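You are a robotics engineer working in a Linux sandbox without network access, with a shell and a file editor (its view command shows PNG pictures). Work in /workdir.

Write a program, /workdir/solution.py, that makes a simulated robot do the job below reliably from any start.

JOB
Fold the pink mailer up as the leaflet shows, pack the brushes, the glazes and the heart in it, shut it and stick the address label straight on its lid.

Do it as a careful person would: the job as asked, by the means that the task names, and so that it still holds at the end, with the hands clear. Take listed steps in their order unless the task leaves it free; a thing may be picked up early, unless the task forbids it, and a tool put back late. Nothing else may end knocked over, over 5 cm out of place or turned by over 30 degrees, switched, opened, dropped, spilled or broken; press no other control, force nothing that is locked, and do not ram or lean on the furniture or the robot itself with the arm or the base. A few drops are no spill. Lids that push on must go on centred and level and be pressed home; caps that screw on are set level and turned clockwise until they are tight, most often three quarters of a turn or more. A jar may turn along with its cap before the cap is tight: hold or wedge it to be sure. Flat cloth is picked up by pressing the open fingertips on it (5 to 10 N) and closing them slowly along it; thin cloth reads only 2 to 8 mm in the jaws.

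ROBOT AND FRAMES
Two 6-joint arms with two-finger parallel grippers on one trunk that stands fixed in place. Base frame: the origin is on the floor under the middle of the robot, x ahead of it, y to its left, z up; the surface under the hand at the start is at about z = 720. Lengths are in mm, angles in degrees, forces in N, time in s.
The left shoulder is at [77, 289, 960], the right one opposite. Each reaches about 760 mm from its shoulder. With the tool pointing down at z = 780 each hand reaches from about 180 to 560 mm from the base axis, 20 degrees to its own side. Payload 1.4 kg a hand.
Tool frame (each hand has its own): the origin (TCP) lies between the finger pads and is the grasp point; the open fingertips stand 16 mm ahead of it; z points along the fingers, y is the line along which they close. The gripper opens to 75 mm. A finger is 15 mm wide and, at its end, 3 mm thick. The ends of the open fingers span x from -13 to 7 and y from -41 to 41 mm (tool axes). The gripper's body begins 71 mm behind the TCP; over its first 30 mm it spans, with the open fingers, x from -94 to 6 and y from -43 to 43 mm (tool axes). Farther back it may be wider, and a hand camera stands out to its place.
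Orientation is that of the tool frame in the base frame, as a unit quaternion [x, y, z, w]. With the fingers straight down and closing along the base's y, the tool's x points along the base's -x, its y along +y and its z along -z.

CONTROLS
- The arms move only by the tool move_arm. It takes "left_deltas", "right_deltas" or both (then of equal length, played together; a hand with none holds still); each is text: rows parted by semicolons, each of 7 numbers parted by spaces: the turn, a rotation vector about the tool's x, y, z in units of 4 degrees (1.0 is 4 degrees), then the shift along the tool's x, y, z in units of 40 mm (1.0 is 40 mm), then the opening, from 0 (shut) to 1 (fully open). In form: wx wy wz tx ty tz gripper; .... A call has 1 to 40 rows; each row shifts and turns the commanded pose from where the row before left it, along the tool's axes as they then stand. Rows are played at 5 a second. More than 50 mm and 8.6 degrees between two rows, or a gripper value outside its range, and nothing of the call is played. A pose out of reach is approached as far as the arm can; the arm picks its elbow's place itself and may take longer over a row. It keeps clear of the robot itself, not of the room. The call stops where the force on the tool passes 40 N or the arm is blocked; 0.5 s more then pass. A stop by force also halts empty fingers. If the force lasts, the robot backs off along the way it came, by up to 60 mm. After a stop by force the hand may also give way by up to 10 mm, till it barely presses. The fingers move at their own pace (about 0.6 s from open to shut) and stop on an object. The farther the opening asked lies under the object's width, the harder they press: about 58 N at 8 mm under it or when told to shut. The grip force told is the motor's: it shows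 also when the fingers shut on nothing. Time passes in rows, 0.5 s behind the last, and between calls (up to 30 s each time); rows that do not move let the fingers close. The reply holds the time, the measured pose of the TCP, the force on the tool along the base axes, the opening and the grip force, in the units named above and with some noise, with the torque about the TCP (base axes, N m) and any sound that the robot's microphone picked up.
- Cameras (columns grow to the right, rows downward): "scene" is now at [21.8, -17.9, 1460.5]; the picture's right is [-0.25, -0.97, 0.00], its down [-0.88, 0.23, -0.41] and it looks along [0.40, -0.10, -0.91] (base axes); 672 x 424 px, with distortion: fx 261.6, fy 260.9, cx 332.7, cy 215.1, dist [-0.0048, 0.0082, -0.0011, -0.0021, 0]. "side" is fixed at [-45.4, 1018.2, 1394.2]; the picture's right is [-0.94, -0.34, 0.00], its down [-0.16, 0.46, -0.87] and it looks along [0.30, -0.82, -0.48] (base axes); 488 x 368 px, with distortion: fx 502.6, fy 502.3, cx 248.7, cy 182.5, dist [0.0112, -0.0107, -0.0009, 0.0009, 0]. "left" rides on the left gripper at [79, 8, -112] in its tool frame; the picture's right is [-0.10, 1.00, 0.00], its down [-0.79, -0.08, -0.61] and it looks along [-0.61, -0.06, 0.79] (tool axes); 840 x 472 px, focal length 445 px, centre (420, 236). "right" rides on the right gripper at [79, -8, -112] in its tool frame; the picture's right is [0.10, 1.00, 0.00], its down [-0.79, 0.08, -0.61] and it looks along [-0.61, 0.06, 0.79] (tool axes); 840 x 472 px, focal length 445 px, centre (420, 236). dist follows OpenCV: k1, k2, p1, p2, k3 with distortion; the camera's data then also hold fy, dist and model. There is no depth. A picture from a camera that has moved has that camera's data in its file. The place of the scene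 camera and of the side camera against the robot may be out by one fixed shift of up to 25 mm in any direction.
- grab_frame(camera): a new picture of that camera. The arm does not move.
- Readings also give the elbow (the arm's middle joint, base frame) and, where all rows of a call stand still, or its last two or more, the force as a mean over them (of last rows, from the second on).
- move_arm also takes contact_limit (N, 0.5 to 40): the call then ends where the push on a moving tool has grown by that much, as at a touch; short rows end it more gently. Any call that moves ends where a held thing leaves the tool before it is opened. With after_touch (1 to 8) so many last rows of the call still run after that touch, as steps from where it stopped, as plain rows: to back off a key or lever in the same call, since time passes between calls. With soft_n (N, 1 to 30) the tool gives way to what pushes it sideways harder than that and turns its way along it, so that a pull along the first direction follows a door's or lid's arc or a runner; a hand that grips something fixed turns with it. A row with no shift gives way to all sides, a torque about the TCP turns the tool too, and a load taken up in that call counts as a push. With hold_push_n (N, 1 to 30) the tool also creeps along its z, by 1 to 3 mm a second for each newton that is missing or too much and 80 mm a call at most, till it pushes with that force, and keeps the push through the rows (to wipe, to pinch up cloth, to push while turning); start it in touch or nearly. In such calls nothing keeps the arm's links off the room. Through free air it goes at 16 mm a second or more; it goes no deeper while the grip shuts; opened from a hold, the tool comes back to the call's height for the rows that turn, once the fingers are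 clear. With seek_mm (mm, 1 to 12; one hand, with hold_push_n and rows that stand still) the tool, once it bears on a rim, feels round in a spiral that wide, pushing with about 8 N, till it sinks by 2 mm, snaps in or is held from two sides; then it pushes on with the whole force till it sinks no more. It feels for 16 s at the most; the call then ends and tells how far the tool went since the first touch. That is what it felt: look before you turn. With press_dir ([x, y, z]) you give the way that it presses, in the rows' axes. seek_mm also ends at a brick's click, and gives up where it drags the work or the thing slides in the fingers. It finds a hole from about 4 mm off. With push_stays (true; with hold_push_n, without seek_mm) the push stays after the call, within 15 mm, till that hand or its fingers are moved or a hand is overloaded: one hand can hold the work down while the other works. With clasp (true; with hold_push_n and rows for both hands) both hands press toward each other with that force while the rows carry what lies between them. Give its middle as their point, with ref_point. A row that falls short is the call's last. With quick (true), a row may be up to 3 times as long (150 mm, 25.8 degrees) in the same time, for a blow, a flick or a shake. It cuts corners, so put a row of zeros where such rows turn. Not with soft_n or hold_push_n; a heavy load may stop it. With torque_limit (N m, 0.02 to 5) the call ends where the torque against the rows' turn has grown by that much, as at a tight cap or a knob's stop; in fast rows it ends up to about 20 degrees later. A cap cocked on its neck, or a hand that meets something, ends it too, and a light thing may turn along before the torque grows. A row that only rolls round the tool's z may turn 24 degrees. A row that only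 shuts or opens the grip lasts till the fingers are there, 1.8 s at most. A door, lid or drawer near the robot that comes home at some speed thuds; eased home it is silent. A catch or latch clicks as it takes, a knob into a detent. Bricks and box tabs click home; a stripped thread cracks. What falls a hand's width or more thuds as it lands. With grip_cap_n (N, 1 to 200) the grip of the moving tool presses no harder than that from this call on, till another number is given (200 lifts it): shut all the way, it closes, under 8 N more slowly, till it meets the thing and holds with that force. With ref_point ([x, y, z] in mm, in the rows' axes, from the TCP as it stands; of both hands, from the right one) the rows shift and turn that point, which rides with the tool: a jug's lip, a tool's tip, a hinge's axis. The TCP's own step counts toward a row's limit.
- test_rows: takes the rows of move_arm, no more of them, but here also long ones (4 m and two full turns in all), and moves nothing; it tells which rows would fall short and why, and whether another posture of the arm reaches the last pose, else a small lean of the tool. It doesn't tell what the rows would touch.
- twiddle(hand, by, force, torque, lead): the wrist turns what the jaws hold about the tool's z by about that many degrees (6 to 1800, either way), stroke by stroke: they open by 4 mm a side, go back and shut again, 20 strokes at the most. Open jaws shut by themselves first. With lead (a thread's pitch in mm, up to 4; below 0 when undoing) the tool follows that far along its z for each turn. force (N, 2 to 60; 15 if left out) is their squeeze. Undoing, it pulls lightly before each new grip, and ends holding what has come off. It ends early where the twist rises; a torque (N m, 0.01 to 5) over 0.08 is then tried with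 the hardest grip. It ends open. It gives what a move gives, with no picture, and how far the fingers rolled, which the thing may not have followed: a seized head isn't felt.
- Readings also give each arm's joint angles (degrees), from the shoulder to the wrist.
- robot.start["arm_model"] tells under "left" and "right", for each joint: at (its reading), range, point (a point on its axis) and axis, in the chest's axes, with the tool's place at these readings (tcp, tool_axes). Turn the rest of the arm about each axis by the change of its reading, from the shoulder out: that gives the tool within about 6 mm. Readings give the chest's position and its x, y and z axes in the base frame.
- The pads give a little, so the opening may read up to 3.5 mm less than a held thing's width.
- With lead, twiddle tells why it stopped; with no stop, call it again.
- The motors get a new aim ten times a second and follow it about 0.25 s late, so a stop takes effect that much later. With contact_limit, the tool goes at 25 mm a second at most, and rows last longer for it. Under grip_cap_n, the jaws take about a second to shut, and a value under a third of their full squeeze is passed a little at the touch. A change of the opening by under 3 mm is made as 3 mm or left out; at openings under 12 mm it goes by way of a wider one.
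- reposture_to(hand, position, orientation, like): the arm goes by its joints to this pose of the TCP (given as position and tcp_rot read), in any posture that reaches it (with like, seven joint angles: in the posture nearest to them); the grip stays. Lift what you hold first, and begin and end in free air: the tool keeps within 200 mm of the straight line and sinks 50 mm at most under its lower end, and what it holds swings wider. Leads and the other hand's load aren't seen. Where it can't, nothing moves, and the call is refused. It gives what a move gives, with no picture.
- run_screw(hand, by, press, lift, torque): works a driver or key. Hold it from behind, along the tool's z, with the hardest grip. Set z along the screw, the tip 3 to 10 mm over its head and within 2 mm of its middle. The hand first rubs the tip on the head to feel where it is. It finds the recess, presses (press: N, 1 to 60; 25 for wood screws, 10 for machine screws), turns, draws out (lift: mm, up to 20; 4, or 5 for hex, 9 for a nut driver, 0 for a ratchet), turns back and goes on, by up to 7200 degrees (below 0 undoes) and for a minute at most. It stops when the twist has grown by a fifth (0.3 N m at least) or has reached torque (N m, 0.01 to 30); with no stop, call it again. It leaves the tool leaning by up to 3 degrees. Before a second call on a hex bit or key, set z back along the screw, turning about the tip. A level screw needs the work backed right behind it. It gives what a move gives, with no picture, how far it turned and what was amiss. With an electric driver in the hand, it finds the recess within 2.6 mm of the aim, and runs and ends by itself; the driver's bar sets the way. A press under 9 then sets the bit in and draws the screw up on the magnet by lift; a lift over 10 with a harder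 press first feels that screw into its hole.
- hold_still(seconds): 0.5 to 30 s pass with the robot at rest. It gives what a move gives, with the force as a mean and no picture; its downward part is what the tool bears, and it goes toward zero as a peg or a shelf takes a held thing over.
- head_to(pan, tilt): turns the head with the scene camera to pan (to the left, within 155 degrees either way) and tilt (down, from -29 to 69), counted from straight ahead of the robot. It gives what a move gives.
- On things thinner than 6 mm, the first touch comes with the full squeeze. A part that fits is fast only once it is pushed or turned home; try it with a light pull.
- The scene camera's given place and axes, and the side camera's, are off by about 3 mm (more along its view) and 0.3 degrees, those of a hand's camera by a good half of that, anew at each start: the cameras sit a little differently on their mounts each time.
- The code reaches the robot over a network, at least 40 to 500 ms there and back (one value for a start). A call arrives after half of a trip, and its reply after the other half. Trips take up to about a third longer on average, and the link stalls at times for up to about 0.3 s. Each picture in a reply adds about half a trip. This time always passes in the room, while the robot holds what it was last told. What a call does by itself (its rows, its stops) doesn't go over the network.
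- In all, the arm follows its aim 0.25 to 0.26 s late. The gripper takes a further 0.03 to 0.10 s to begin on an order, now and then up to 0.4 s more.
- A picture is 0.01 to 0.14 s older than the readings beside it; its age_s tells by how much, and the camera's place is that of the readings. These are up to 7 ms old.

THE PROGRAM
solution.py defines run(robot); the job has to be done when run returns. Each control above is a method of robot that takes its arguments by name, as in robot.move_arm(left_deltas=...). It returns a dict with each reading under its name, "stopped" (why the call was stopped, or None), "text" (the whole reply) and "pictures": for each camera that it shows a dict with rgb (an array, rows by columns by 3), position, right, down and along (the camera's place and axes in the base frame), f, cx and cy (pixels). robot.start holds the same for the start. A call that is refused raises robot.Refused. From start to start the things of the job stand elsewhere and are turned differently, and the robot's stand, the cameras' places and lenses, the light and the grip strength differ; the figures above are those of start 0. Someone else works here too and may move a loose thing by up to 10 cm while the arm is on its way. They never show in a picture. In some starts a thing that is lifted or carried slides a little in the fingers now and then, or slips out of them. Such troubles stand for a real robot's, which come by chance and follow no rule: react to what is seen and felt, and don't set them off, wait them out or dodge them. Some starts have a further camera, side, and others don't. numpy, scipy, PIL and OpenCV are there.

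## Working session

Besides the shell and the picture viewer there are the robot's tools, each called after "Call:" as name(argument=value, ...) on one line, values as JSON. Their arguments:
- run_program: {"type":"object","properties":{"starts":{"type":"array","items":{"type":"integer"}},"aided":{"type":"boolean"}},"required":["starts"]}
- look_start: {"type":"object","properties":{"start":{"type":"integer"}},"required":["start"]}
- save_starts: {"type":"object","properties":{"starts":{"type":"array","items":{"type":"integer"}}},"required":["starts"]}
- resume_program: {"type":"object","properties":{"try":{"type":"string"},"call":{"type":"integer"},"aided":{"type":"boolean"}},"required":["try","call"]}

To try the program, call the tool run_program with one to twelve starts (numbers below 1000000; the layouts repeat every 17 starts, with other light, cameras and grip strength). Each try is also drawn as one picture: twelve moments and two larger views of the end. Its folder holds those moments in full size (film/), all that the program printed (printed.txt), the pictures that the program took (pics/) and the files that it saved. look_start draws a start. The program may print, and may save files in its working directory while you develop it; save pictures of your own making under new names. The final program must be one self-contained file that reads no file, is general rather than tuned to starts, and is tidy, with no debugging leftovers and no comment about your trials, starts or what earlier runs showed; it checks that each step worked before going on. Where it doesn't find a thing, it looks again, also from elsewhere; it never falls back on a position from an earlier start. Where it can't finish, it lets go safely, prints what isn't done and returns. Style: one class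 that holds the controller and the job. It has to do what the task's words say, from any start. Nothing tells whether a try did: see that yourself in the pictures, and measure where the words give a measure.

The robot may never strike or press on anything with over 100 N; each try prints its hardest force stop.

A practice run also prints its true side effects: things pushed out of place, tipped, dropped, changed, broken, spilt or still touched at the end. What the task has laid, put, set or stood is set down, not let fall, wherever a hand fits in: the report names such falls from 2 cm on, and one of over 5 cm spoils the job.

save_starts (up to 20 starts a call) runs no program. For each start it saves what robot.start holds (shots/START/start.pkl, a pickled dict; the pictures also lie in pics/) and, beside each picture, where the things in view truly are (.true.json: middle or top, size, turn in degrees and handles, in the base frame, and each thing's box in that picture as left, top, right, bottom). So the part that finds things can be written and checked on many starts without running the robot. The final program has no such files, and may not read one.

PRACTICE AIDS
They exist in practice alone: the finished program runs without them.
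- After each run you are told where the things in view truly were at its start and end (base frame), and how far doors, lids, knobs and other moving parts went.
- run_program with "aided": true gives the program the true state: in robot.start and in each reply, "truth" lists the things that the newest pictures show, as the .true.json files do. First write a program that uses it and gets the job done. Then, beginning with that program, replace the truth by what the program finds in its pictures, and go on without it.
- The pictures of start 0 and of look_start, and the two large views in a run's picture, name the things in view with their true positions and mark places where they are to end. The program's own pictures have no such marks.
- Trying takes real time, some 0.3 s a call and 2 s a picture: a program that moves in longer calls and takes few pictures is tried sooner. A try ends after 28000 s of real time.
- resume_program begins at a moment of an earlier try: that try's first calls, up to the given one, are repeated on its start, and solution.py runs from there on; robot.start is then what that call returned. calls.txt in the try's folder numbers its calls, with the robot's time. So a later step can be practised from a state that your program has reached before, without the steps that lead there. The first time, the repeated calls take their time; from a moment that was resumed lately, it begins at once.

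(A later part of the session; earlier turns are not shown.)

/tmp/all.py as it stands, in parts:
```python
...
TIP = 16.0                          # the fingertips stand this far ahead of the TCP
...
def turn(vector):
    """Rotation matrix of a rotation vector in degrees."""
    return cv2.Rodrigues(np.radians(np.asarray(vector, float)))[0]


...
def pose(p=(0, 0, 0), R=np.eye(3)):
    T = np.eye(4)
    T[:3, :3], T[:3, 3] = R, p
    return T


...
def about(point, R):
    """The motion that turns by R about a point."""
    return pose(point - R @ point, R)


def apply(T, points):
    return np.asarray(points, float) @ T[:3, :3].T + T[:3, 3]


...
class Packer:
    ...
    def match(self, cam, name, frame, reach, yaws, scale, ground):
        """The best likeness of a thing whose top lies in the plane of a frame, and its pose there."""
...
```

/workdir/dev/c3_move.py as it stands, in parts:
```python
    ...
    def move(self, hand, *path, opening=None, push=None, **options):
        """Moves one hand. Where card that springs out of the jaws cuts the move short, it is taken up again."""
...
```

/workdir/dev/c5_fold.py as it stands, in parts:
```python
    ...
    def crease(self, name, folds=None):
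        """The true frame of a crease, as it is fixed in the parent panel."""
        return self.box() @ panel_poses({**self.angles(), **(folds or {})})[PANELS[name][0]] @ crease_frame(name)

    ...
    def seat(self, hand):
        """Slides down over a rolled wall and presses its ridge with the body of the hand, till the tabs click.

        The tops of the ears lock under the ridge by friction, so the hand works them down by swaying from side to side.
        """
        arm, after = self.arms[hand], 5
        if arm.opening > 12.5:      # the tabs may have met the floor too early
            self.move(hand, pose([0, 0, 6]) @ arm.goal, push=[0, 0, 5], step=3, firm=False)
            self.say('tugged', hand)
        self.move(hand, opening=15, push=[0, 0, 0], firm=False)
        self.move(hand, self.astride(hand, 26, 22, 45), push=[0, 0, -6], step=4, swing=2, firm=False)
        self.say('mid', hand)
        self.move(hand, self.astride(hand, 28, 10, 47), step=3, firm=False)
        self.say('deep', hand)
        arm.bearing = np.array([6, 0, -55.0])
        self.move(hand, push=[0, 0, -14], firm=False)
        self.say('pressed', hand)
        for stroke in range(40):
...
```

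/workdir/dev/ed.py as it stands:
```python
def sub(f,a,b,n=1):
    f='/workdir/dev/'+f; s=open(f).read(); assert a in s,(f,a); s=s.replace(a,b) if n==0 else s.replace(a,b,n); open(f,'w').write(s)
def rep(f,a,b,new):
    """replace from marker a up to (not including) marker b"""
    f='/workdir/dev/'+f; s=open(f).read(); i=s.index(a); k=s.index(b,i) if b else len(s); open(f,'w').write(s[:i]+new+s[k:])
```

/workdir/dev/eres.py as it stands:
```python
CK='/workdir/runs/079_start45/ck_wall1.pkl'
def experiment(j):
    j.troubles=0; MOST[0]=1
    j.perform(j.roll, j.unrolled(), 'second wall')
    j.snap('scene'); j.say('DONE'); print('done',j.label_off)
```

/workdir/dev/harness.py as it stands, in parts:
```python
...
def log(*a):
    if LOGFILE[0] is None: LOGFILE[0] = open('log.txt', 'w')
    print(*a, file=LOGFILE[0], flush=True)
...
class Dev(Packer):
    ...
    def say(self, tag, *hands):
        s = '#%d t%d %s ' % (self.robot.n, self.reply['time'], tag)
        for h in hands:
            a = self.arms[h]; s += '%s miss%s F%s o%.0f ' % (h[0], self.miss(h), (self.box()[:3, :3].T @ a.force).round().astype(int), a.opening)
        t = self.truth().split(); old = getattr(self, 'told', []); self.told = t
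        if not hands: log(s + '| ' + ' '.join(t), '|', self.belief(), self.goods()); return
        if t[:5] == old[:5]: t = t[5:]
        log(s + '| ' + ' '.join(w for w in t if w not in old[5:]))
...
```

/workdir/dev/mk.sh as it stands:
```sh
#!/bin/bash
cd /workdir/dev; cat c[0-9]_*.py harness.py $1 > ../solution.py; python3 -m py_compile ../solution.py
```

```bash
cd /workdir; cat > dev/L.sh <<'F'
L () 
{ 
    grep -v "track \|gauge \|rehearsed" runs/${R:-079}_start$1/log.txt | awk -v a=$2 -v b=$3 'match($0,/^(#|  !)[0-9]+/){s=substr($0,RSTART,RLENGTH); gsub(/[^0-9]/,"",s); n=s+0} n>=a&&n<=b' | cut -c1-${4:-175}
}
F
. dev/L.sh; R=080 L 45 0 999 210 | head -70
```

```text
  !366 ['the right forearm leant on something, up to 7 N']
  realign right [-7.1 17.  13.7]
  !367 ['the right forearm leant on something, up to 7 N']
  !368 ['the right forearm leant on something, up to 8 N']
#369 t975 holds r miss[  4.1 -12.3  -0.6] F[-1  0 24] o30 | box[418, -11, 721] y-73 t0 F87 B89 lfe91 lbe90 rfe89 rbe89 li16 ro89 rt90 ri88
#374 t980 roll 0 l miss[-12.9   0.5   0.9] F[-19  -6  18] o0 | 
#375 t983 roll 1 l miss[ 0.9 -4.2 -2.2] F[ 0  0 -2] o0 | lo14 lt8 li30
#376 t985 roll 2 l miss[ 1.  -4.7 -1.7] F[-2  0  2] o40 | lo43 lt9 li32
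#377 t986 roll 3 l miss[1.6 2.2 1.9] F[-1  1  2] o70 | lo73 lt8 li29
#378 t986 refit | box[418, -11, 721] y-73 t0 F87 B89 lfe91 lbe90 rfe89 rbe89 lo73 lt8 li29 ro89 rt90 ri88 | off [ 3.6  0.5 -0.3] lt+11 
#379 t988 roll 4 l miss[-2.3 -0.1 -1. ] F[-4 -1  1] o60 | lo90 lt12 li35
#380 t990 roll 5 l miss[1.1 3.3 2.4] F[-2  0  2] o49 | box[419, -11, 721] y-73 t0 lbe91 lt34 li48
#381 t992 roll 6 l miss[-1.9  3.5 -0.1] F[-2  0  3] o34 | lt73 li49
#382 t993 roll 7 l miss[-1.7  4.6 -0.9] F[-2 -1  3] o22 | lfe89 lbe89 lo88 lt98 li53
#383 t994 roll 8 l miss[2.8 4.4 3.4] F[-7 -2  6] o16 | lo89 lt95 li66
#384 t995 squeezed l miss[2.8 4.4 3.4] F[-7 -2  5] o16 | 
#385 t996 tugged l miss[3.5 5.3 0.3] F[-6 -1 -4] o16 | box[419, -11, 722] y-73 t0 lt94 li67
#387 t1000 mid l miss[ 2.1  4.  17.8] F[-6 -8 20] o17 | box[418, -11, 721] y-73 t0 lfe90 lbe90 lo90 lt89 li72
#388 t1001 deep l miss[ 2.1  4.  28. ] F[ -7 -14  27] o18 | 
#389 t1002 pressed l miss[-0.2  2.9 22.6] F[ -6 -12  31] o18 | li73
#391 t1004 knead l miss[ 1.5  4.5 26.5] F[-12 -13  31] o16 | lfe93 lbe94 lt85 li78
#392 t1005 sway l miss[ 5.8  5.7 24.4] F[-13  -9  24] o18 | lbe93
#393 t1007 sway l miss[-2.5  3.8 18.9] F[ 3 -9 22] o18 | 
#394 t1009 sway l miss[ 7.4  6.7 22. ] F[-11  -8  20] o19 | box[419, -12, 721] y-73 t0 lt84 li79
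#395 t1011 sway l miss[-2.   5.4 17. ] F[ 4 -9 22] o19 | lfe92 lbe92 lt86 li77
#396 t1012 sway l miss[ 6.2  8.6 21.1] F[-11  -8  21] o19 | lt84 li79
#397 t1014 sway l miss[-1.7  5.8 16.4] F[ 4 -8 21] o19 | lt86 li78
#398 t1015 sway l miss[ 7.   8.2 21. ] F[-11  -7  20] o19 | lt84 li80
#399 t1017 sway l miss[-1.8  5.7 16. ] F[ 3 -6 20] o19 | lt85 li78
#401 t1020 knead l miss[ 2.9  7.7 17.8] F[ -7 -10  26] o16 | lfe93 lbe93 lt76 li92
#402 t1021 sway l miss[ 5.6  8.1 19.2] F[-12  -8  23] o16 | lt75 li93
#403 t1022 sway l miss[-3.3  6.  14.4] F[ 5 -7 23] o16 | lfe92 lbe92
#404 t1024 sway l miss[ 5.7  8.2 19. ] F[-13  -8  21] o16 | 
#405 t1026 sway l miss[-3.1  6.1 14.3] F[ 4 -7 22] o16 | 
#406 t1027 sway l miss[ 5.3  8.8 18.4] F[-10  -7  20] o16 | lt74 li94
#407 t1029 sway l miss[-3.3  6.3 13.6] F[ 4 -6 21] o16 | lt75
#408 t1030 sway l miss[ 5.4  9.1 17.8] F[-11  -8  21] o16 | lt74 li95
#409 t1032 sway l miss[-3.1  6.7 12.7] F[ 5 -7 21] o16 | 
  !411 ['stopped in row 1 (right hand): the force on the tool passed its limit at 40 N (the readings are from after the stop); the commanded pose is now the measured one']
#411 t1034 knead l miss[0. 0. 0.] F[0 0 0] o9 | box[421, -14, 722] y-73 t1 B88 lfe89 lbe89 li105
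#412 t1035 sway l miss[21.2 -6.7 -2.5] F[-7  0  9] o10 | box[422, -32, 722] y-73 t1 lo89
  !413 ['heard: click, click']
#413 t1038 sway l miss[-17.   -4.1  -7.4] F[ 6 -3 12] o10 | box[419, -4, 721] y-72 t0 F88 lfe90 lbe90 lo90 lt80 li100
#414 t1039 sway l miss[ 21.5 -10.4  -4.9] F[-7  0  7] o10 | box[420, -34, 722] y-72 t0 lfe89 lbe89 lo89 li99
#415 t1041 sway l miss[-18.2  -7.4 -10.2] F[ 5 -2 11] o10 | box[415, -4, 721] y-72 t0 F89 lfe90 lbe90 lo90
#416 t1042 sway l miss[ 22.8 -11.5  -6.3] F[-4  2  6] o10 | box[418, -35, 722] y-73 t1 B89 lfe89 lbe89 lo89
#417 t1044 sway l miss[-16.9  -8.4 -11.1] F[ 8  0 13] o10 | box[415, -6, 721] y-72 t0 lfe90 lbe90 lo90 lt82 li98
#418 t1045 seated l miss[-11.7  -9.1 -10.6] F[-1 -1 13] o13 | box[415, -3, 721] y-71 t0 lt91 li89
  realign right [-8.3 26.  47.9]
#430 t1068 watched | box[423, -5, 721] y-72 t0 F89 B89 lfe89 lbe89 rfe89 rbe89 lo89 lt91 li88 ro89 rt90 ri88 | off [ 1.3 -0.   0.4]  
#431 t1068 DONE | box[423, -5, 721] y-72 t0 F89 B89 lfe89 lbe89 rfe89 rbe89 lo89 lt91 li88 ro89 rt90 ri88 | off [ 1.3 -0.   0.4]  
```

```bash
cd /workdir; for d in runs/079_start*; do echo "== $d"; grep -E " roll [4-8] | squeezed |click" $d/log.txt | sed -E 's/miss\[([^]]*)\]/m[\1]/; s/box\[[^]]*\] y-?[0-9]+ t[0-9]+//; s/ t[0-9]+ / /' | cut -c1-110 | grep -E "roll [5-8]|click" | awk '{$1="";print}' | tr -s ' ' | sed -E 's/F\[[^]]*\]//; s/(lfe|lbe|rfe|rbe)[0-9]+//g' | tr -s ' ' | paste -sd';' | sed 's/; roll 5/\n roll 5/g' | cut -c1-250; done
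```

```text
== runs/079_start42
 roll 5 l m[2. 0.4 3.9] o49 | lt36 li38; roll 6 l m[0.3 2. 4.1] o34 | lo90 lt73 li39; roll 7 l m[-2.6 3.5 4.9] o21 | F83 lo88 lt85 li62; roll 8 l m[3.4 6.7 9. ] o13 | lo89 li80; ['heard: click, click']
 roll 5 r m[-2.2 6.2 8. ] o49 | rt19 ri55; roll 6 r m[2. 6.7 3.2] o34 | rt20 ri104; roll 7 r m[0.8 7.4 3.3] o21 | ro89 rt16 ri133; roll 8 r m[-2.5 7.2 6.8] o11 | ro90 rt37 ri131; ['heard: click, click']
== runs/079_start44
 roll 5 l m[2.9 3.9 4.8] o49 | lt32 li39; roll 6 l m[-0.2 4.2 3.4] o34 | lo91 lt71 li41; roll 7 l m[-0.9 5.9 6.7] o22 | F82 lo89 lt79 li63; roll 8 l m[ 3.4 5.3 10.2] o12 | F83 lo90 lt77 li91; ['heard: click, click', 'stopped in row 5 (left hand): the
== runs/079_start45
 roll 5 r m[-1.9 0.4 1.1] o49 | ro91 rt42 ri37; roll 6 r m[-2.4 0.8 3.3] o34 | rt72 ri42; roll 7 r m[1.7 3. 3.7] o21 | F82 ro88 rt77 ri74; roll 8 r m[-4. 5.6 7.9] o12 | ro89 rt74 ri96; ['heard: click, click']
 roll 5 l m[1. 4. 3.2] o49 | lt33 li47; roll 6 l m[-2.1 4.2 -0.8] o34 | lt75 li48; roll 7 l m[-1.4 4.8 -1.8] o21 | lo89 lt98 li55; roll 8 l m[3. 5. 2.5] o16 | lt95 li66; walls the tabs of the left wall do not click fold_walls:2388 perform:1288 roll:1
== runs/079_start46
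 roll 5 l m[0.4 0.4 0.8] o48 | lt40 li36; roll 6 l m[1.3 1.3 2.7] o35 | lo90 lt73 li39; roll 7 l m[-1.8 3.6 5.1] o22 | lo88 lt80 li64; roll 8 l m[3.3 5.4 8.8] o12 | F83 lo89 li87; ['heard: click, click']
 roll 5 r m[0.5 2.5 3.9] o48 | rt27 ri48; roll 6 r m[1.5 3.8 1.8] o34 | rt58 ri61; roll 7 r m[3.4 4.4 3.7] o21 | ro87 rt79 ri70; roll 8 r m[-1.7 4.1 7.7] o13 | ro89 rt82 ri84; ['heard: click, click']
== runs/079_start47
 roll 5 l m[-0.2 5.7 4.3] o48 | lt36 li36; roll 6 l m[-1.8 6.7 4.5] o35 | lo88 lt72 li37; roll 7 l m[-2.8 8.4 7.6] o21 | F83 lo87 lt75 li69; roll 8 l m[ 3. 8.4 11.4] o11 | F82 lo89 lt76 li93; ['heard: click, click']
 roll 5 r m[2.3 2.9 5.4] o49 | rt31 ri45; roll 6 r m[4.3 4.3 3. ] o34 | ro89 rt72 ri48; roll 7 r m[5.3 5. 5.1] o20 | ro88 rt95 ri54; roll 8 r m[0.3 4.4 8.9] o14 | ro89 rt98 ri62; ['heard: click, click']
== runs/079_start51
 roll 5 r m[-1.4 -2. 2.5] o49 | ro92 rt36 ri38; roll 6 r m[-2.2 -0.9 3.6] o35 | ro90 rt67 ri45; roll 7 r m[1.4 0. 2.6] o20 | F83 ro88 rt86 ri65; roll 8 r m[-3.2 1. 6.4] o14 | ro89 rt87 ri77; ['heard: click, click']
 roll 5 l m[2.4 2.6 7.4] o49 | lt29 li38; roll 6 l m[-0.1 9.6 7.8] o35 | lo89 lt63 li39; roll 7 l m[-0.9 10.7 11.1] o22 | lo85 lt73 li60; roll 8 l m[ 4.8 9.9 15.4] o11 | lo89 lt81 li86; ['heard: click, click']
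== runs/079_start53
 roll 5 l m[2.6 3.4 5.5] o50 | lt30 li44; roll 6 l m[-0.4 3.4 2.1] o35 | lo91 lt71 li47; roll 7 l m[-2.1 1.4 1.5] o21 | lo88 lt86 li69; roll 8 l m[2.4 2.2 5.9] o15 | B86 lo89 lt83 li83; ['heard: click, click']
 roll 5 r m[-0.2 5. 5.6] o49 | rt25 ri50; roll 6 r m[1.9 5.6 3.3] o34 | rt55 ri62; roll 7 r m[4. 5.9 3.5] o20 | ro88 rt75 ri77; roll 8 r m[-0.8 5.7 7.6] o12 | ro90 rt76 ri92; ['heard: click, click']
== runs/079_start54
 roll 5 r m[-4.4 2.3 3.9] o49 | rt33 ri40; roll 6 r m[-2.6 3.4 4. ] o34 | ro91 rt69 ri43; roll 7 r m[1.2 3.6 4.6] o23 | ro88 rt61 ri91; roll 8 r m[0.1 3.8 7.2] o9 | B85 ro90 rt63 ri115; walls the tabs of the right wall do not click fold_walls:2392 pe
 roll 5 r m[ 2.1 -5.3 -7.3] o43 | ro82 rt41 ri81; roll 6 r m[ 4.9 -5. -7.1] o30 | ro88 rt49 ri101; roll 7 r m[ 6.8 -6.9 -7.3] o19 | ro89 rt55 ri112; roll 8 r m[ 4.1 -6.1 -4.9] o8 | B95 ro90 rt58 ri120; ['heard: click, click']
 roll 5 l m[ 2.2 -1.2 4.7] o49 | lt17 li58; roll 6 l m[-1.9 -1.3 -1.3] o34 | lt15 li109; roll 7 l m[-0.5 -0.4 0.8] o22 | lo89 lt13 li133; roll 8 l m[ 2.6 -0.1 4.3] o12 | lo90 lt32; ['heard: click, click']
== runs/079_start55
 roll 5 r m[ 1.4 -1.2 0.2] o48 | rt45 ri36; roll 6 r m[1.6 0. 0.7] o34 | ro90 rt80 ri39; roll 7 r m[5.4 1.5 1.3] o21 | F84 ro88 rt89 ri61; roll 8 r m[-0.2 3. 5.1] o14 | ro89 rt88 ri76; ['heard: click, click']
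 roll 5 l m[0.2 5.2 3.5] o49 | lt39 li37; roll 6 l m[-3.6 5.9 0. ] o34 | lo89 lt85 li35; roll 7 l m[-4. 6.8 3.4] o21 | F88 lo88 lt98 li49; roll 8 l m[0.9 6.4 7.3] o14 | lo89 lt95 li67; ['heard: click, click']
== runs/079_start56
 roll 5 l m[-2.2 1.9 4.3] o50 | F81 lt36 li36; roll 6 l m[-2.1 2.9 4.8] o34 | lo90 lt74 li37; roll 7 l m[-4.7 4.5 6.2] o21 | F82 lo88 lt78 li70; roll 8 l m[ 0.4 6. 10.3] o12 | lo89 li91; ['heard: click, click']
 roll 5 r m[-0.3 3.2 1.2] o49 | rt34 ri50; roll 6 r m[1.4 4.1 0.3] o32 | rt58 ri66; roll 7 r m[2.4 3.8 1.1] o23 | ro87 rt72 ri78; roll 8 r m[-0.5 4. 4.9] o12 | ro90 rt73 ri98; ['heard: click, click']
== runs/079_start58
 roll 5 l m[1.6 3.8 5.1] o49 | B85 lt36 li38; roll 6 l m[-0.6 5.4 3.1] o34 | lt78; roll 7 l m[-4.5 6.5 6.3] o20 | lo88 lt83 li65; roll 8 l m[ 1.7 8.5 10.9] o12 | F83 lo89 lt82 li84; ['heard: click, click']
 roll 5 r m[-1.3 2.7 2.5] o49 | rt18 ri67; roll 6 r m[ 3.4 2.4 -1. ] o34 | ri113; roll 7 r m[2.1 2.8 0.3] o20 | rt14 ri138; roll 8 r m[-0.8 3. 3.8] o11 | F88 rt39 ri130; ['heard: click, click']
== runs/079_start60
 roll 5 l m[1.2 2.2 4.3] o49 | lo92 lt36 li38; roll 6 l m[-1. 2.7 5.1] o35 | lo90 lt72 li39; roll 7 l m[-3. 3.8 7.9] o21 | F82 B91 lo88 lt79 li63; roll 8 l m[ 2.6 6.7 12.2] o12 | lo90 lt77 li90; ['heard: click, click']
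 roll 5 r m[-3.3 4. 5.1] o49 | rt30 ri46; roll 6 r m[-1. 3.9 1.9] o34 | rt67 ri51; roll 7 r m[0.7 5. 0.9] o21 | ro88 rt98 ri53; roll 8 r m[-4.2 4.4 5. ] o15 | ro89 rt95 ri67; walls the tabs of the right wall do not click fold_walls:2388 perform:1288 
 roll 5 r m[ 3. -4.1 -6.4] o42 | ro82 rt60 ri65; roll 6 r m[ 4.9 -3.5 -3.7] o32 | ro86 rt55 ri87; roll 7 r m[ 5. -3.3 -2.1] o20 | ro88 rt72 ri92; roll 8 r m[ 1.6 -1.9 0.8] o8 | F87 ro90 rt70 ri109; ['heard: click, click']
```

```bash
cd /workdir; for s in 42 54 58 45 60; do d=runs/079_start$s; echo "== $d"; grep -E " roll [0-6] | pried " $d/log.txt | sed -E 's/miss\[([^]]*)\]/m[\1]/; s/box\[[^]]*\] y-?[0-9]+ t[0-9]+//; s/ t[0-9]+ / /' | grep -E "roll|[lr]i[0-9]" | tail -8 | tr -s ' ' | sed -E 's/(lfe|lbe|rfe|rbe)[0-9]+//g' | tr -s ' ' | cut -c1-100; done
```

```text
== runs/079_start42
#301 roll 6 l m[0.3 2. 4.1] F[ 1 -1 2] o34 | lo90 lt73 li39
#368 roll 0 r m[14.8 -2.5 0.5] F[ 14 -11 23] o0 | 
#369 roll 1 r m[ 1.2 -3.7 -1.9] F[ 1 1 -1] o0 | ro7 rt11 ri35
#370 roll 2 r m[-0. -1.9 -1.2] F[ 1 -1 2] o40 | ro35 rt12 ri43
#371 roll 3 r m[-0.4 2.3 3.4] F[ 2 -1 2] o70 | ro69 rt8 ri35
#373 roll 4 r m[-1.2 2. 3.4] F[ 2 -2 3] o57 | ro90 rt9
#374 roll 5 r m[-2.2 6.2 8. ] F[ 2 -1 1] o49 | rt19 ri55
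#375 roll 6 r m[2. 6.7 3.2] F[-1 1 3] o34 | rt20 ri104
== runs/079_start54
#543 roll 6 r m[ 4.9 -5. -7.1] F[ 0 2 -1] o30 | ro88 rt49 ri101
#579 roll 0 l m[-1.4 -1.1 -1.3] F[-5 0 4] o0 | li18
#580 roll 1 l m[-0. -3.6 -1.7] F[ 0 1 -3] o0 | lo17 lt7 li28
#581 roll 2 l m[-2. -4.8 -2.4] F[-1 1 -2] o40 | lo44 lt8 li30
#582 roll 3 l m[-1. -3.2 -0.4] F[-1 1 2] o69 | lo71
#584 roll 4 l m[-1.1 -3.1 1.4] F[-2 -1 0] o58 | lo90 lt9 li31
#585 roll 5 l m[ 2.2 -1.2 4.7] F[-1 0 0] o49 | lt17 li58
#586 roll 6 l m[-1.9 -1.3 -1.3] F[-3 0 4] o34 | lt15 li109
== runs/079_start58
#336 roll 6 l m[-0.6 5.4 3.1] F[-1 0 3] o34 | lt78
#394 roll 0 r m[15.2 -0.9 0.4] F[11 -7 19] o0 | 
#395 roll 1 r m[ 0.5 -4.3 -1.9] F[ 0 2 -3] o0 | ro9 rt9 ri34
#396 roll 2 r m[ 1. -4.7 -3.8] F[ 1 -1 2] o39 | ro34 rt12 ri43
#397 roll 3 r m[ 1.2 -2.3 -2.1] F[2 0 4] o70 | ro71 rt8 ri34
#399 roll 4 r m[ 1.4 -0.6 -2.3] F[2 0 1] o56 | ro90 rt11 ri39
#400 roll 5 r m[-1.3 2.7 2.5] F[ 2 -1 0] o49 | rt18 ri67
#401 roll 6 r m[ 3.4 2.4 -1. ] F[0 0 3] o34 | ri113
== runs/079_start45
#332 roll 6 r m[-2.4 0.8 3.3] F[-1 0 4] o34 | rt72 ri42
#374 roll 0 l m[-14.2 0.1 0.7] F[-20 -7 20] o0 | 
#375 roll 1 l m[ 0.6 -4.6 -1.8] F[ 0 1 -3] o0 | lo14 lt8 li30
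#376 roll 2 l m[-1.3 -5. -3.3] F[-3 -1 0] o40 | lo40 lt10 li33
#377 roll 3 l m[-0.4 1.8 0.8] F[-1 0 0] o70 | lo72 lt8 li29
#379 roll 4 l m[-2.3 -0. -1.2] F[-4 -1 2] o60 | lo90 lt12 li34
#380 roll 5 l m[1. 4. 3.2] F[-2 0 0] o49 | lt33 li47
#381 roll 6 l m[-2.1 4.2 -0.8] F[ 0 -1 4] o34 | lt75 li48
== runs/079_start60
#338 roll 6 r m[-1. 3.9 1.9] F[0 0 3] o34 | rt67 ri51
#424 roll 0 r m[-3.5 1.3 0.3] F[ 1 -1 -3] o72 | rt55
#425 roll 1 r m[-2.2 -0.4 0.1] F[ 1 -1 -3] o72 | B87 ro59
#426 roll 2 r m[-0.2 -1.4 -1.4] F[ 1 0 -2] o72 | ro65
#427 roll 3 r m[ 1.8 -2.4 -2.5] F[ 2 -2 -1] o72 | ro72
#429 roll 4 r m[ 3. -2.9 -2.5] F[ 3 -2 0] o72 | ro80
#430 roll 5 r m[ 3. -4.1 -6.4] F[-1 2 0] o42 | ro82 rt60 ri65
#431 roll 6 r m[ 4.9 -3.5 -3.7] F[0 0 2] o32 | ro86 rt55 ri87
```

```bash
cd /workdir; for d in runs/079_start*; do grep -E " roll [45] " $d/log.txt | sed -E 's/miss\[([^]]*)\]/m[\1]/; s/box\[[^]]*\] y-?[0-9]+ t[0-9]+//; s/ t[0-9]+ / /; s/F\[[^]]*\]//; s/(lfe|lbe|rfe|rbe)[0-9]+//g' | tr -s ' ' | paste - - | sed "s/^/${d: -2} /" | cut -c1-140; done; grep -B3 -A3 -n "roll 0" runs/079_start42/log.txt | cut -c1-150 | head -30; grep -n "def chosen" -A8 dev/harness.py
```

```text
42 #299 roll 4 l m[-3.9 -0.4 -0.3] o61 | lo91 lt9 li27	#300 roll 5 l m[2. 0.4 3.9] o49 | lt36 li38
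42 #373 roll 4 r m[-1.2 2. 3.4] o57 | ro90 rt9	#374 roll 5 r m[-2.2 6.2 8. ] o49 | rt19 ri55
44 #308 roll 4 l m[-3.7 0.9 -6. ] o61 | lo92 lt12 li32	#309 roll 5 l m[2.9 3.9 4.8] o49 | lt32 li39
45 #330 roll 4 r m[ 3.3 -2.9 -4.2] o59 | ro92 rt11 ri29	#331 roll 5 r m[-1.9 0.4 1.1] o49 | ro91 rt42 ri37
45 #379 roll 4 l m[-2.3 -0. -1.2] o60 | lo90 lt12 li34	#380 roll 5 l m[1. 4. 3.2] o49 | lt33 li47
46 #304 roll 4 l m[-5.8 -2.6 -6.2] o60 | lo91 lt11 li28	#305 roll 5 l m[0.4 0.4 0.8] o48 | lt40 li36
46 #370 roll 4 r m[ 2.8 -2.5 -2.2] o58 | ro90 rt11 ri33	#371 roll 5 r m[0.5 2.5 3.9] o48 | rt27 ri48
47 #362 roll 4 l m[-6.6 1.7 -4.1] o62 | lo91 lt10 li28	#363 roll 5 l m[-0.2 5.7 4.3] o48 | lt36 li36
47 #429 roll 4 r m[ 5.5 0.2 -1.3] o61 | ro90 rt12 ri34	#430 roll 5 r m[2.3 2.9 5.4] o49 | rt31 ri45
51 #328 roll 4 r m[ 2.4 -4.3 -2.9] o62 | ro91 rt10 ri28	#329 roll 5 r m[-1.4 -2. 2.5] o49 | ro92 rt36 ri38
51 #395 roll 4 l m[-2.9 1.7 0. ] o58 | lo90 lt10 li27	#396 roll 5 l m[2.4 2.6 7.4] o49 | lt29 li38
53 #316 roll 4 l m[-4.7 -3.3 -5.7] o60 | lo92 lt12 li34	#317 roll 5 l m[2.6 3.4 5.5] o50 | lt30 li44
53 #377 roll 4 r m[ 4.2 -2.6 -3.3] o61 | ro90 rt11 ri34	#378 roll 5 r m[-0.2 5. 5.6] o49 | rt25 ri50
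54 #442 roll 4 r m[ 0.6 1.1 -1.7] o59 | ro92 rt10 ri30	#443 roll 5 r m[-4.4 2.3 3.9] o49 | rt33 ri40
54 #541 roll 4 r m[ 2.8 -3.3 -6.5] o72 | ro79	#542 roll 5 r m[ 2.1 -5.3 -7.3] o43 | ro82 rt41 ri81
54 #584 roll 4 l m[-1.1 -3.1 1.4] o58 | lo90 lt9 li31	#585 roll 5 l m[ 2.2 -1.2 4.7] o49 | lt17 li58
55 #336 roll 4 r m[ 6.5 -2.8 -7.4] o59 | ro91 rt13 ri32	#337 roll 5 r m[ 1.4 -1.2 0.2] o48 | rt45 ri36
55 #407 roll 4 l m[-4.6 -1.1 -2.6] o60 | lo90 lt12 li32	#408 roll 5 l m[0.2 5.2 3.5] o49 | lt39 li37
56 #340 roll 4 l m[-8.8 -2.3 -5.5] o60 | lo91 lt11 li27	#341 roll 5 l m[-2.2 1.9 4.3] o50 | F81 lt36 li36
56 #406 roll 4 r m[ 1.8 -1. -3.8] o59 | ro90 rt14 ri38	#407 roll 5 r m[-0.3 3.2 1.2] o49 | rt34 ri50
58 #334 roll 4 l m[-4.5 0.8 -0.2] o61 | lo91 lt10 li28	#335 roll 5 l m[1.6 3.8 5.1] o49 | B85 lt36 li38
58 #399 roll 4 r m[ 1.4 -0.6 -2.3] o56 | ro90 rt11 ri39	#400 roll 5 r m[-1.3 2.7 2.5] o49 | rt18 ri67
60 #290 roll 4 l m[-4.9 -2.1 -1.9] o61 | lo91 lt10 li28	#291 roll 5 l m[1.2 2.2 4.3] o49 | lo92 lt36 li38
60 #336 roll 4 r m[ 1.5 -1.8 -3.7] o59 | ro90 rt12 ri34	#337 roll 5 r m[-3.3 4. 5.1] o49 | rt30 ri46
60 #429 roll 4 r m[ 3. -2.9 -2.5] o72 | ro80	#430 roll 5 r m[ 3. -4.1 -6.4] o42 | ro82 rt60 ri65
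175-  gauge back expected 83 likely [84. 84.] range 1969
176-#287 t807 watched | box[370, -31, 721] y-109 t0 F82 B81 lfe94 lbe98 rfe94 rbe91 li10 ri16 | off [2.9 1.5 0.7] F-13 
177-  track left 132 0.70 moved [ 0.8 -0.3 -0.1]
178:#294 t817 roll 0 l miss[-6.3  3.1  1.1] F[-5  1  1] o0 | box[370, -32, 721] y-109 t0 B82
179-#295 t820 roll 1 l miss[ 0.3 -3.3 -3.9] F[-2  2 -1] o0 | box[367, -36, 722] y-108 t0 rbe93 lo12 lt9 li28
180-#296 t822 roll 2 l miss[-1.1 -2.5 -2.4] F[-3  3 -1] o40 | box[367, -36, 721] y-108 t0 lo38 lt10 li30
181-#297 t823 roll 3 l miss[-0.3 -1.4 -1.4] F[-3  1 -1] o70 | lo70 lt7 li25
--
228-#358 t937 watched | box[387, 37, 721] y-101 t0 F88 B90 lfe89 lbe89 rfe91 rbe91 lo89 lt89 li89 ri16 | off [3.7 2.3 0.5]  
229-  track right 119 0.76 moved [0.5 0.  0.1]
230-#363 t955 holds l miss[-1.2 -4.7 -1.3] F[ 1  1 17] o30 | B88
231:#368 t960 roll 0 r miss[14.8 -2.5  0.5] F[ 14 -11  23] o0 | 
232-#369 t963 roll 1 r miss[ 1.2 -3.7 -1.9] F[ 1  1 -1] o0 | ro7 rt11 ri35
233-#370 t964 roll 2 r miss[-0.  -1.9 -1.2] F[ 1 -1  2] o40 | ro35 rt12 ri43
234-#371 t966 roll 3 r miss[-0.4  2.3  3.4] F[ 2 -1  2] o70 | ro69 rt8 ri35
77:    def chosen(self, hand, plan, stages, avoid, room, v):
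78-        if room < max(self.least, 0.5) and self.WHY: self.why(hand, plan(*v), stages, avoid, v, room)
79-    def why(self, hand, poses, stages, avoid, v, room):
80-        q, m = self.true_joints(hand, np.array(poses)); out = []
81-        for k, st in enumerate(stages):
82-            c = self.clearance(hand, q[k:k + 1], avoid=avoid, **st)[0]; s = '%d:' % k
83-            if m[k] < 6: s += ' lim%.0f %s' % (m[k], q[k].astype(int))
84-            if c < 0.6:
85-                s += ' c%.1f' % c
```

```bash
cd /workdir/dev; cat > /tmp/e.py <<'F'
from ed import *
sub('c5_fold.py', """        if arm.opening > 12.5:      # the tabs may have met the floor too early
            self.move(hand, pose([0, 0, 6]) @ arm.goal, push=[0, 0, 5], step=3, firm=False)
            self.say('tugged', hand)
""", """        if arm.opening > 12.5:      # the tabs have met the floor too early: the working finger drags the inner wall up
            shear = about(apply(arm.goal, [1.5, 0, TIP]), turn(-20 * self.crease(hand + ' outer')[:3, 0]))
            self.move(hand, shear @ arm.goal, push=[0, 0, 0], swing=3, firm=False)
            self.say('sheared', hand)
""")
F
PYTHONPATH=. python3 /tmp/e.py; cd ..; bash dev/mk.sh eres.py; cat dev/c7_pack.py
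```

```text
    # ------------------------------------------------------------ packing

    def lies_behind(self, name, line):
        """Whether a thing was last seen in the tray, behind a line and clear of where the wings come down."""
        if name not in self.stowed:
            return False
        good = GOODS[name]
        outline = disc(good.length / 2) if name == 'heart' else oblong(good.length, good.width - 2)
        X, Y, _ = apply(self.stowed[name], np.c_[outline, 0 * outline[:, 0]]).T
        return np.abs(X).max() < 86 and line < Y.min() and Y.max() < 64

    def find(self, hand, name):
        """Seeks a thing that is not where it was, with a hand's camera: first where the head sees its like."""
        self.rest(hand)
        last, tray = self.place_of(name)[:3, 3], self.box()[:3, 3]
        points = [last, tray, (last + tray) / 2, *(last + rz(angle) @ [110, 0, 0] for angle in (0, 120, 240))]
        if self.seek(self.watch(), name, 330, 180):
            points.insert(0, self.places[name][:3, 3])
        for point in points:
            with suppress(Failed):
                if self.seek(self.look_down(hand, point, OVERVIEW), name, 130, 180, point):
                    return
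        self.keep(name, pose(last, self.places[name][:3, :3]))
        raise Failed(f'the {name} cannot be found')

    @staticmethod
    def grip_on(good, lean, roll, flip):
        """The tool's pose in the frame of a thing's top, with the fingertips just above what it lies on."""
        grip = pose([good.handle, 0, 0], rx(roll) @ rz(180 * (flip > 0)) @ ry(-lean) @ DOWN) @ pose([1, 0, 6 - TIP])
        tips = apply(grip, [(x, y * (good.width / 2 + 5), TIP) for x in (-4, 7) for y in (-1, 1)])
        return pose([0, 0, 3.5 - good.height - tips[:, 2].min()]) @ grip

    def wide_for(self, name):
        """The opening with which the fingers come down over a thing."""
        return min(GOODS[name].width + (12 if name in self.stowed else 22), 75)

    def carry_plan(self, hand, name, target, ranges, merit=None, first=0):
        """The grip on a thing, and its next place, that suit both the picking up and, from stage 3, the setting down."""
        good, wide, start = GOODS[name], self.wide_for(name), self.place_of(name)

        def plan(*values):
            grip = self.grip_on(good, *values[:3])
            A, B = start @ grip, target(*values[3:]) @ grip
            return [A @ VIEW, pose([0, 0, 30]) @ A, A, pose([0, 0, 85]) @ B, B][first:]

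        stages = [dict(opening=wide), dict(opening=wide, ignore=[name]),
                  dict(opening=wide, touch='all', ignore=[name, 'board', 'floor']),
                  dict(opening=good.width), dict(opening=good.width + 7, touch='all', ignore=['floor', name])]
        ranges = [(-45, 15, 65), (-28, 0, 28), (-1, 0, 1), *ranges]
        values = self.choose(hand, plan, ranges, stages[first:], merit, jumps=(0, -1))
        self.planned = self.box()
        return self.grip_on(good, *values[:3]), target(*values[3:])

    def pack_plan(self, hand, name, first=0):
        """How a thing is carried into the tray."""
        good, row = GOODS[name], GOODS[name].row
        if name == 'heart':
            row += np.clip(self.stowed['glazes'][1, 3] - GOODS['glazes'].end + 1, -5, 0)

        def target(around):
            return self.box() @ pose([0, row, CARD + good.height], rz(good.yaw + 180 * (around > 0)))

        return self.carry_plan(hand, name, target, [(-1, 0, 1)], first=first)

    def fetch_plan(self, hand, name):
        """How a thing is carried to a free and handy place on the table."""
        good = GOODS[name]
        solids = [block(self.box(), 200, 122, 0, 65), *(solid for key, solid in self.things.items() if key != name)]
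        rim = rim_points(oblong(good.length, good.width), 10)[0] - [0, 0, good.height - 3]

        def target(x, y, yaw):
            return pose([x, -SIDE[hand] * y, TABLE + good.height], rz(yaw))

        def merit(*values):
            points = apply(target(*values[3:]), rim)
            return min(points[:, 0].min() - self.edge, *(distance(solid, points).min() - 15 for solid in solids)) / 25

        return self.carry_plan(hand, name, target, [(350, 420, 500), (60, 220, 460), (-180, 0, 180)], merit)

    def pick(self, hand, name, make_plan):
        """Picks a thing up from where the hand's camera sees it. Returns the grip on it and its next place."""
        arm, good = self.arms[hand], GOODS[name]
        for _ in range(5):
            grip, place = make_plan(hand, name)
            planned = self.place_of(name)
            self.go(hand, planned @ grip @ VIEW, self.wide_for(name))
            if not self.seek(self.shot(hand), name, 35, 18):
                self.find(hand, name)
                raise Failed(f'the {name} had moved')
            if np.abs(difference(self.places[name], planned)).max() < 14:
                break
        T = self.places[name] @ grip
        self.move(hand, pose([0, 0, 24]) @ T, step=10)
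        self.settle(hand, tries=2)
        self.move(hand, T, step=6)
        self.settle(hand, tries=1)
        self.move(hand, opening=0, grip_cap_n=12)
        self.say('gripped', hand)
        if not -6 < arm.opening - good.width < 5:
            raise Failed(f'the fingers missed the {name}')
        self.things.pop(name, None)
        along = np.linspace(-1, 1, 7) * (good.length - good.width) / 2
        arm.cargo = np.c_[apply(inverse(grip), [(x, 0, -good.height / 2) for x in along]), np.full(7, good.width / 2)]
        self.move(hand, pose([0, 0, 30]) @ T, step=8)
        return grip, place

    def put(self, hand, name, T):
        """Sets down what a hand has carried to above a pose."""
        arm, good = self.arms[hand], GOODS[name]
        self.say('carried', hand)
        if arm.opening < good.width - 8:
            raise Failed(f'the {name} slipped out of the fingers')
        self.move(hand, pose([0, 0, 24]) @ T, step=10)
        self.settle(hand, tries=2)
        self.move(hand, T, step=5)
        self.move(hand, push=[0, 0, -2])
        self.say('set', hand)
        self.move(hand, opening=good.width + 7, push=[0, 0, 0], grip_cap_n=200)
        arm.cargo = np.zeros((0, 4))
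        self.move(hand, pose([0, 0, 24]) @ T, step=6)

    def fetch(self, hand, name):
        """Moves a thing to a handier place first, unless one grip suits both where it lies and the tray."""
        self.room = 9.0
        with suppress(Failed):
            self.pack_plan(hand, name)
            if self.room > 0.45:
                return
        grip, place = self.pick(hand, name, self.fetch_plan)
        self.go(hand, pose([0, 0, 50]) @ place @ grip)
        self.put(hand, name, place @ grip)
        self.keep(name, place)

    def inspect(self, hand, name):
        """Raises a hand out of the tray and sees where a thing has come to lie."""
        self.move(hand, pose([0, 0, 65]) @ self.arms[hand].goal, step=12)
        cam = self.look_down(hand, self.place_of(name)[:3, 3], OVERVIEW)
        if not (self.refit(cam, ()) and self.seek(cam, name, 30, 18)):
            self.find(hand, name)
        self.say('packed')

    def pack(self, hand, name):
        """Sets a thing down in the tray, where the hand has room."""
        self.pack_plan(hand, name, first=3 * (name not in self.stowed))
        yield
        self.fetch(hand, name)
        grip, place = self.pick(hand, name, self.pack_plan)
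        T = self.approach(hand, [pose([0, 0, z]) @ place @ grip for z in (85, 0)], None)[1]
        self.put(hand, name, T)
        self.keep(name, T @ inverse(grip))
        self.inspect(hand, name)

    def nudge_back(self, hand, name):
        """Pushes a thing in the tray back into its row: with shut fingers, which open for the last of the way."""
        good, lies = GOODS[name], self.stowed[name]
        X, Y = lies[:2, 3]
        first = Y - (good.width / 2 + 8 * abs(lies[1, 0])) / abs(lies[0, 0]) - 12
        last = good.end - good.width / 2 - 4
        spread = 2 * max(last - max(first, 10), 0)

        def plan(lean, roll, flip):
            R = self.box()[:3, :3] @ rx(roll) @ rz(180 * (flip > 0)) @ ry(-lean) @ DOWN
            near, far = (self.standing(R, apply(self.box(), [X, y, CARD + 4 + gap / 2 * abs(np.sin(np.radians(roll)))]))
                         for y, gap in ((first, 0), (last - spread / 2, spread)))
            return [pose([0, 0, 85]) @ near, near, far]

        stages = [dict(opening=0), *(dict(opening=gap, touch='all', ignore=['floor']) for gap in (0, spread))]
        path = plan(*self.choose(hand, plan, [(-45, 15, 45), (-10, 0, 14 if spread else 30), (-1, 0, 1)], stages))
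        yield
        path = self.approach(hand, path, 0)
        self.move(hand, pose([0, 0, 20]) @ path[1], step=10)
        self.settle(hand, tries=2)
        self.move(hand, path[1], step=6)
        if self.miss(hand)[2] < 8:
            self.move(hand, path[2], opening=spread, ramp=True, step=4)
            self.settle(hand, tries=1)
            self.say('nudged', hand)
            self.move(hand, pose(self.box()[:3, :3] @ [0, -6, 2]) @ path[2], step=6)
            self.stowed[name] = pose([X, good.end, lies[2, 3]])
        self.leeway += 2
        self.inspect(hand, name)
```

Call:
resume_program(try="079_start45", call=363, aided=true)

```text
start 45: the program ran to its end; ended at 997 s after 22 calls; force stops 1, the hardest at 43 N; side effects: kit box is still touched; kit box left front ear is still touched; kit box left inner is still touched; picture: runs/081_start45/film.png
truly, at the start (base frame, mm): pink mailer middle [311.0, 16.0, 721.0], turned -79.0 degrees; brushes middle [416.0, 433.0, 738.0], turned 9.0 degrees; pink mailer inside top [315.0, 17.0, 723.0], turned -79.0 degrees; glazes middle [431.0, 360.0, 739.0], turned 14.0 degrees; heart middle [465.0, 289.0, 738.0], turned 5.0 degrees; address label middle [333.0, -399.0, 795.0], turned -104.0 degrees; pink mailer front wall middle [222.0, -1.0, 721.0], turned to 0.0 degrees (shut 90.0, open 0.0); goods board middle [431.0, 360.0, 725.0], turned 11.0 degrees; pink mailer right front ear middle [245.0, -120.0, 721.0], turned to -0.0 degrees (shut 90.0, open 0.0); pink mailer right outer wall middle [335.0, -112.0, 721.0], turned to -0.0 degrees (shut 90.0, open 0.0); pink mailer right wall top middle [341.0, -146.0, 721.0], turned to -0.0 degrees (shut 90.0, open 0.0);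 pink mailer left inner wall middle [274.0, 212.0, 721.0], turned to 0.0 degrees (shut 90.0, open 0.0); pink mailer back wall middle [400.0, 32.0, 721.0], turned to -0.0 degrees (shut 90.0, open 0.0); pink mailer right back ear middle [421.0, -87.0, 721.0], turned to 0.0 degrees (shut 90.0, open 0.0); pink mailer right inner wall middle [347.0, -180.0, 721.0], turned to 0.0 degrees (shut 90.0, open 0.0); pink mailer left front ear middle [201.0, 119.0, 721.0], turned to -0.0 degrees (shut 90.0, open 0.0)
truly, at the end (base frame, mm): pink mailer middle [438.0, -130.0, 722.0], turned -86.0 degrees; brushes middle [416.0, 433.0, 738.0], turned 9.0 degrees; pink mailer inside top [442.0, -130.0, 723.0], turned -86.0 degrees; glazes middle [431.0, 360.0, 739.0], turned 14.0 degrees; heart middle [465.0, 289.0, 738.0], turned 5.0 degrees; address label middle [333.0, -399.0, 795.0], turned -104.0 degrees; pink mailer left inner wall middle [423.0, 62.0, 753.0], turned to 20.4 degrees (shut 90.0, open 0.0); pink mailer left front ear middle [395.0, -31.0, 752.0], turned to 74.6 degrees (shut 90.0, open 0.0); pink mailer front wall middle [378.0, -135.0, 753.0], turned to 88.2 degrees (shut 90.0, open 0.0); pink mailer left wall top middle [425.0, 33.0, 735.0], turned to 1.7 degrees (shut 90.0, open 0.0); pink mailer left back ear middle [463.0, -33.0, 752.0], turned to 90.9 degrees (shut 90.0, open 0.0); pink mailer left outer wall middle [428.0, -1.0, 728.0], turned to 11.5 degrees (shut 90.0, open 0.0); pink mailer back wall middle [497.0, -126.0, 753.0], turned to 89.3 degrees (shut 90.0, open 0.0); pink mailer left lid wing middle [489.0, -16.0, 843.0], turned to 0.3 degrees (shut 90.0, open 0.0); pink mailer lid middle [498.0, -126.0, 842.0], turned to 0.0 degrees (shut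 90.0, open 0.0); pink mailer right inner wall middle [444.0, -221.0, 753.0], turned to 88.8 degrees (shut 90.0, open 0.0)
truly, parts that move: pink mailer front wall turns from 90 (shut) to 0 (open) degrees: 0 at the start, 0 to 88.2 on the way, 88.2 at the end; pink mailer right front ear turns from 90 (shut) to 0 (open) degrees: -0 at the start, -0 to 89.5 on the way, 89.5 at the end; pink mailer right outer wall turns from 90 (shut) to 0 (open) degrees: -0 at the start, -0 to 89.6 on the way, 89.6 at the end; pink mailer right wall top turns from 90 (shut) to 0 (open) degrees: -0 at the start, -0 to 90.6 on the way, 90.6 at the end; pink mailer left inner wall turns from 90 (shut) to 0 (open) degrees: 0 at the start, 0 to 33 on the way, 20.4 at the end; pink mailer back wall turns from 90 (shut) to 0 (open) degrees: -0 at the start, -0 to 90.5 on the way, 89.3 at the end; pink mailer right back ear turns from 90 (shut) to 0 (open) degrees: 0 at the start, 0 to 89.5 on the way, 89.5 at the end; pink mailer right inner wall turns from 90 (shut) to 0 (open) degrees: 0 at the start, 0 to 88.8 on the way, 88.8 at the end
FAILED the tabs of the left wall do not click
```

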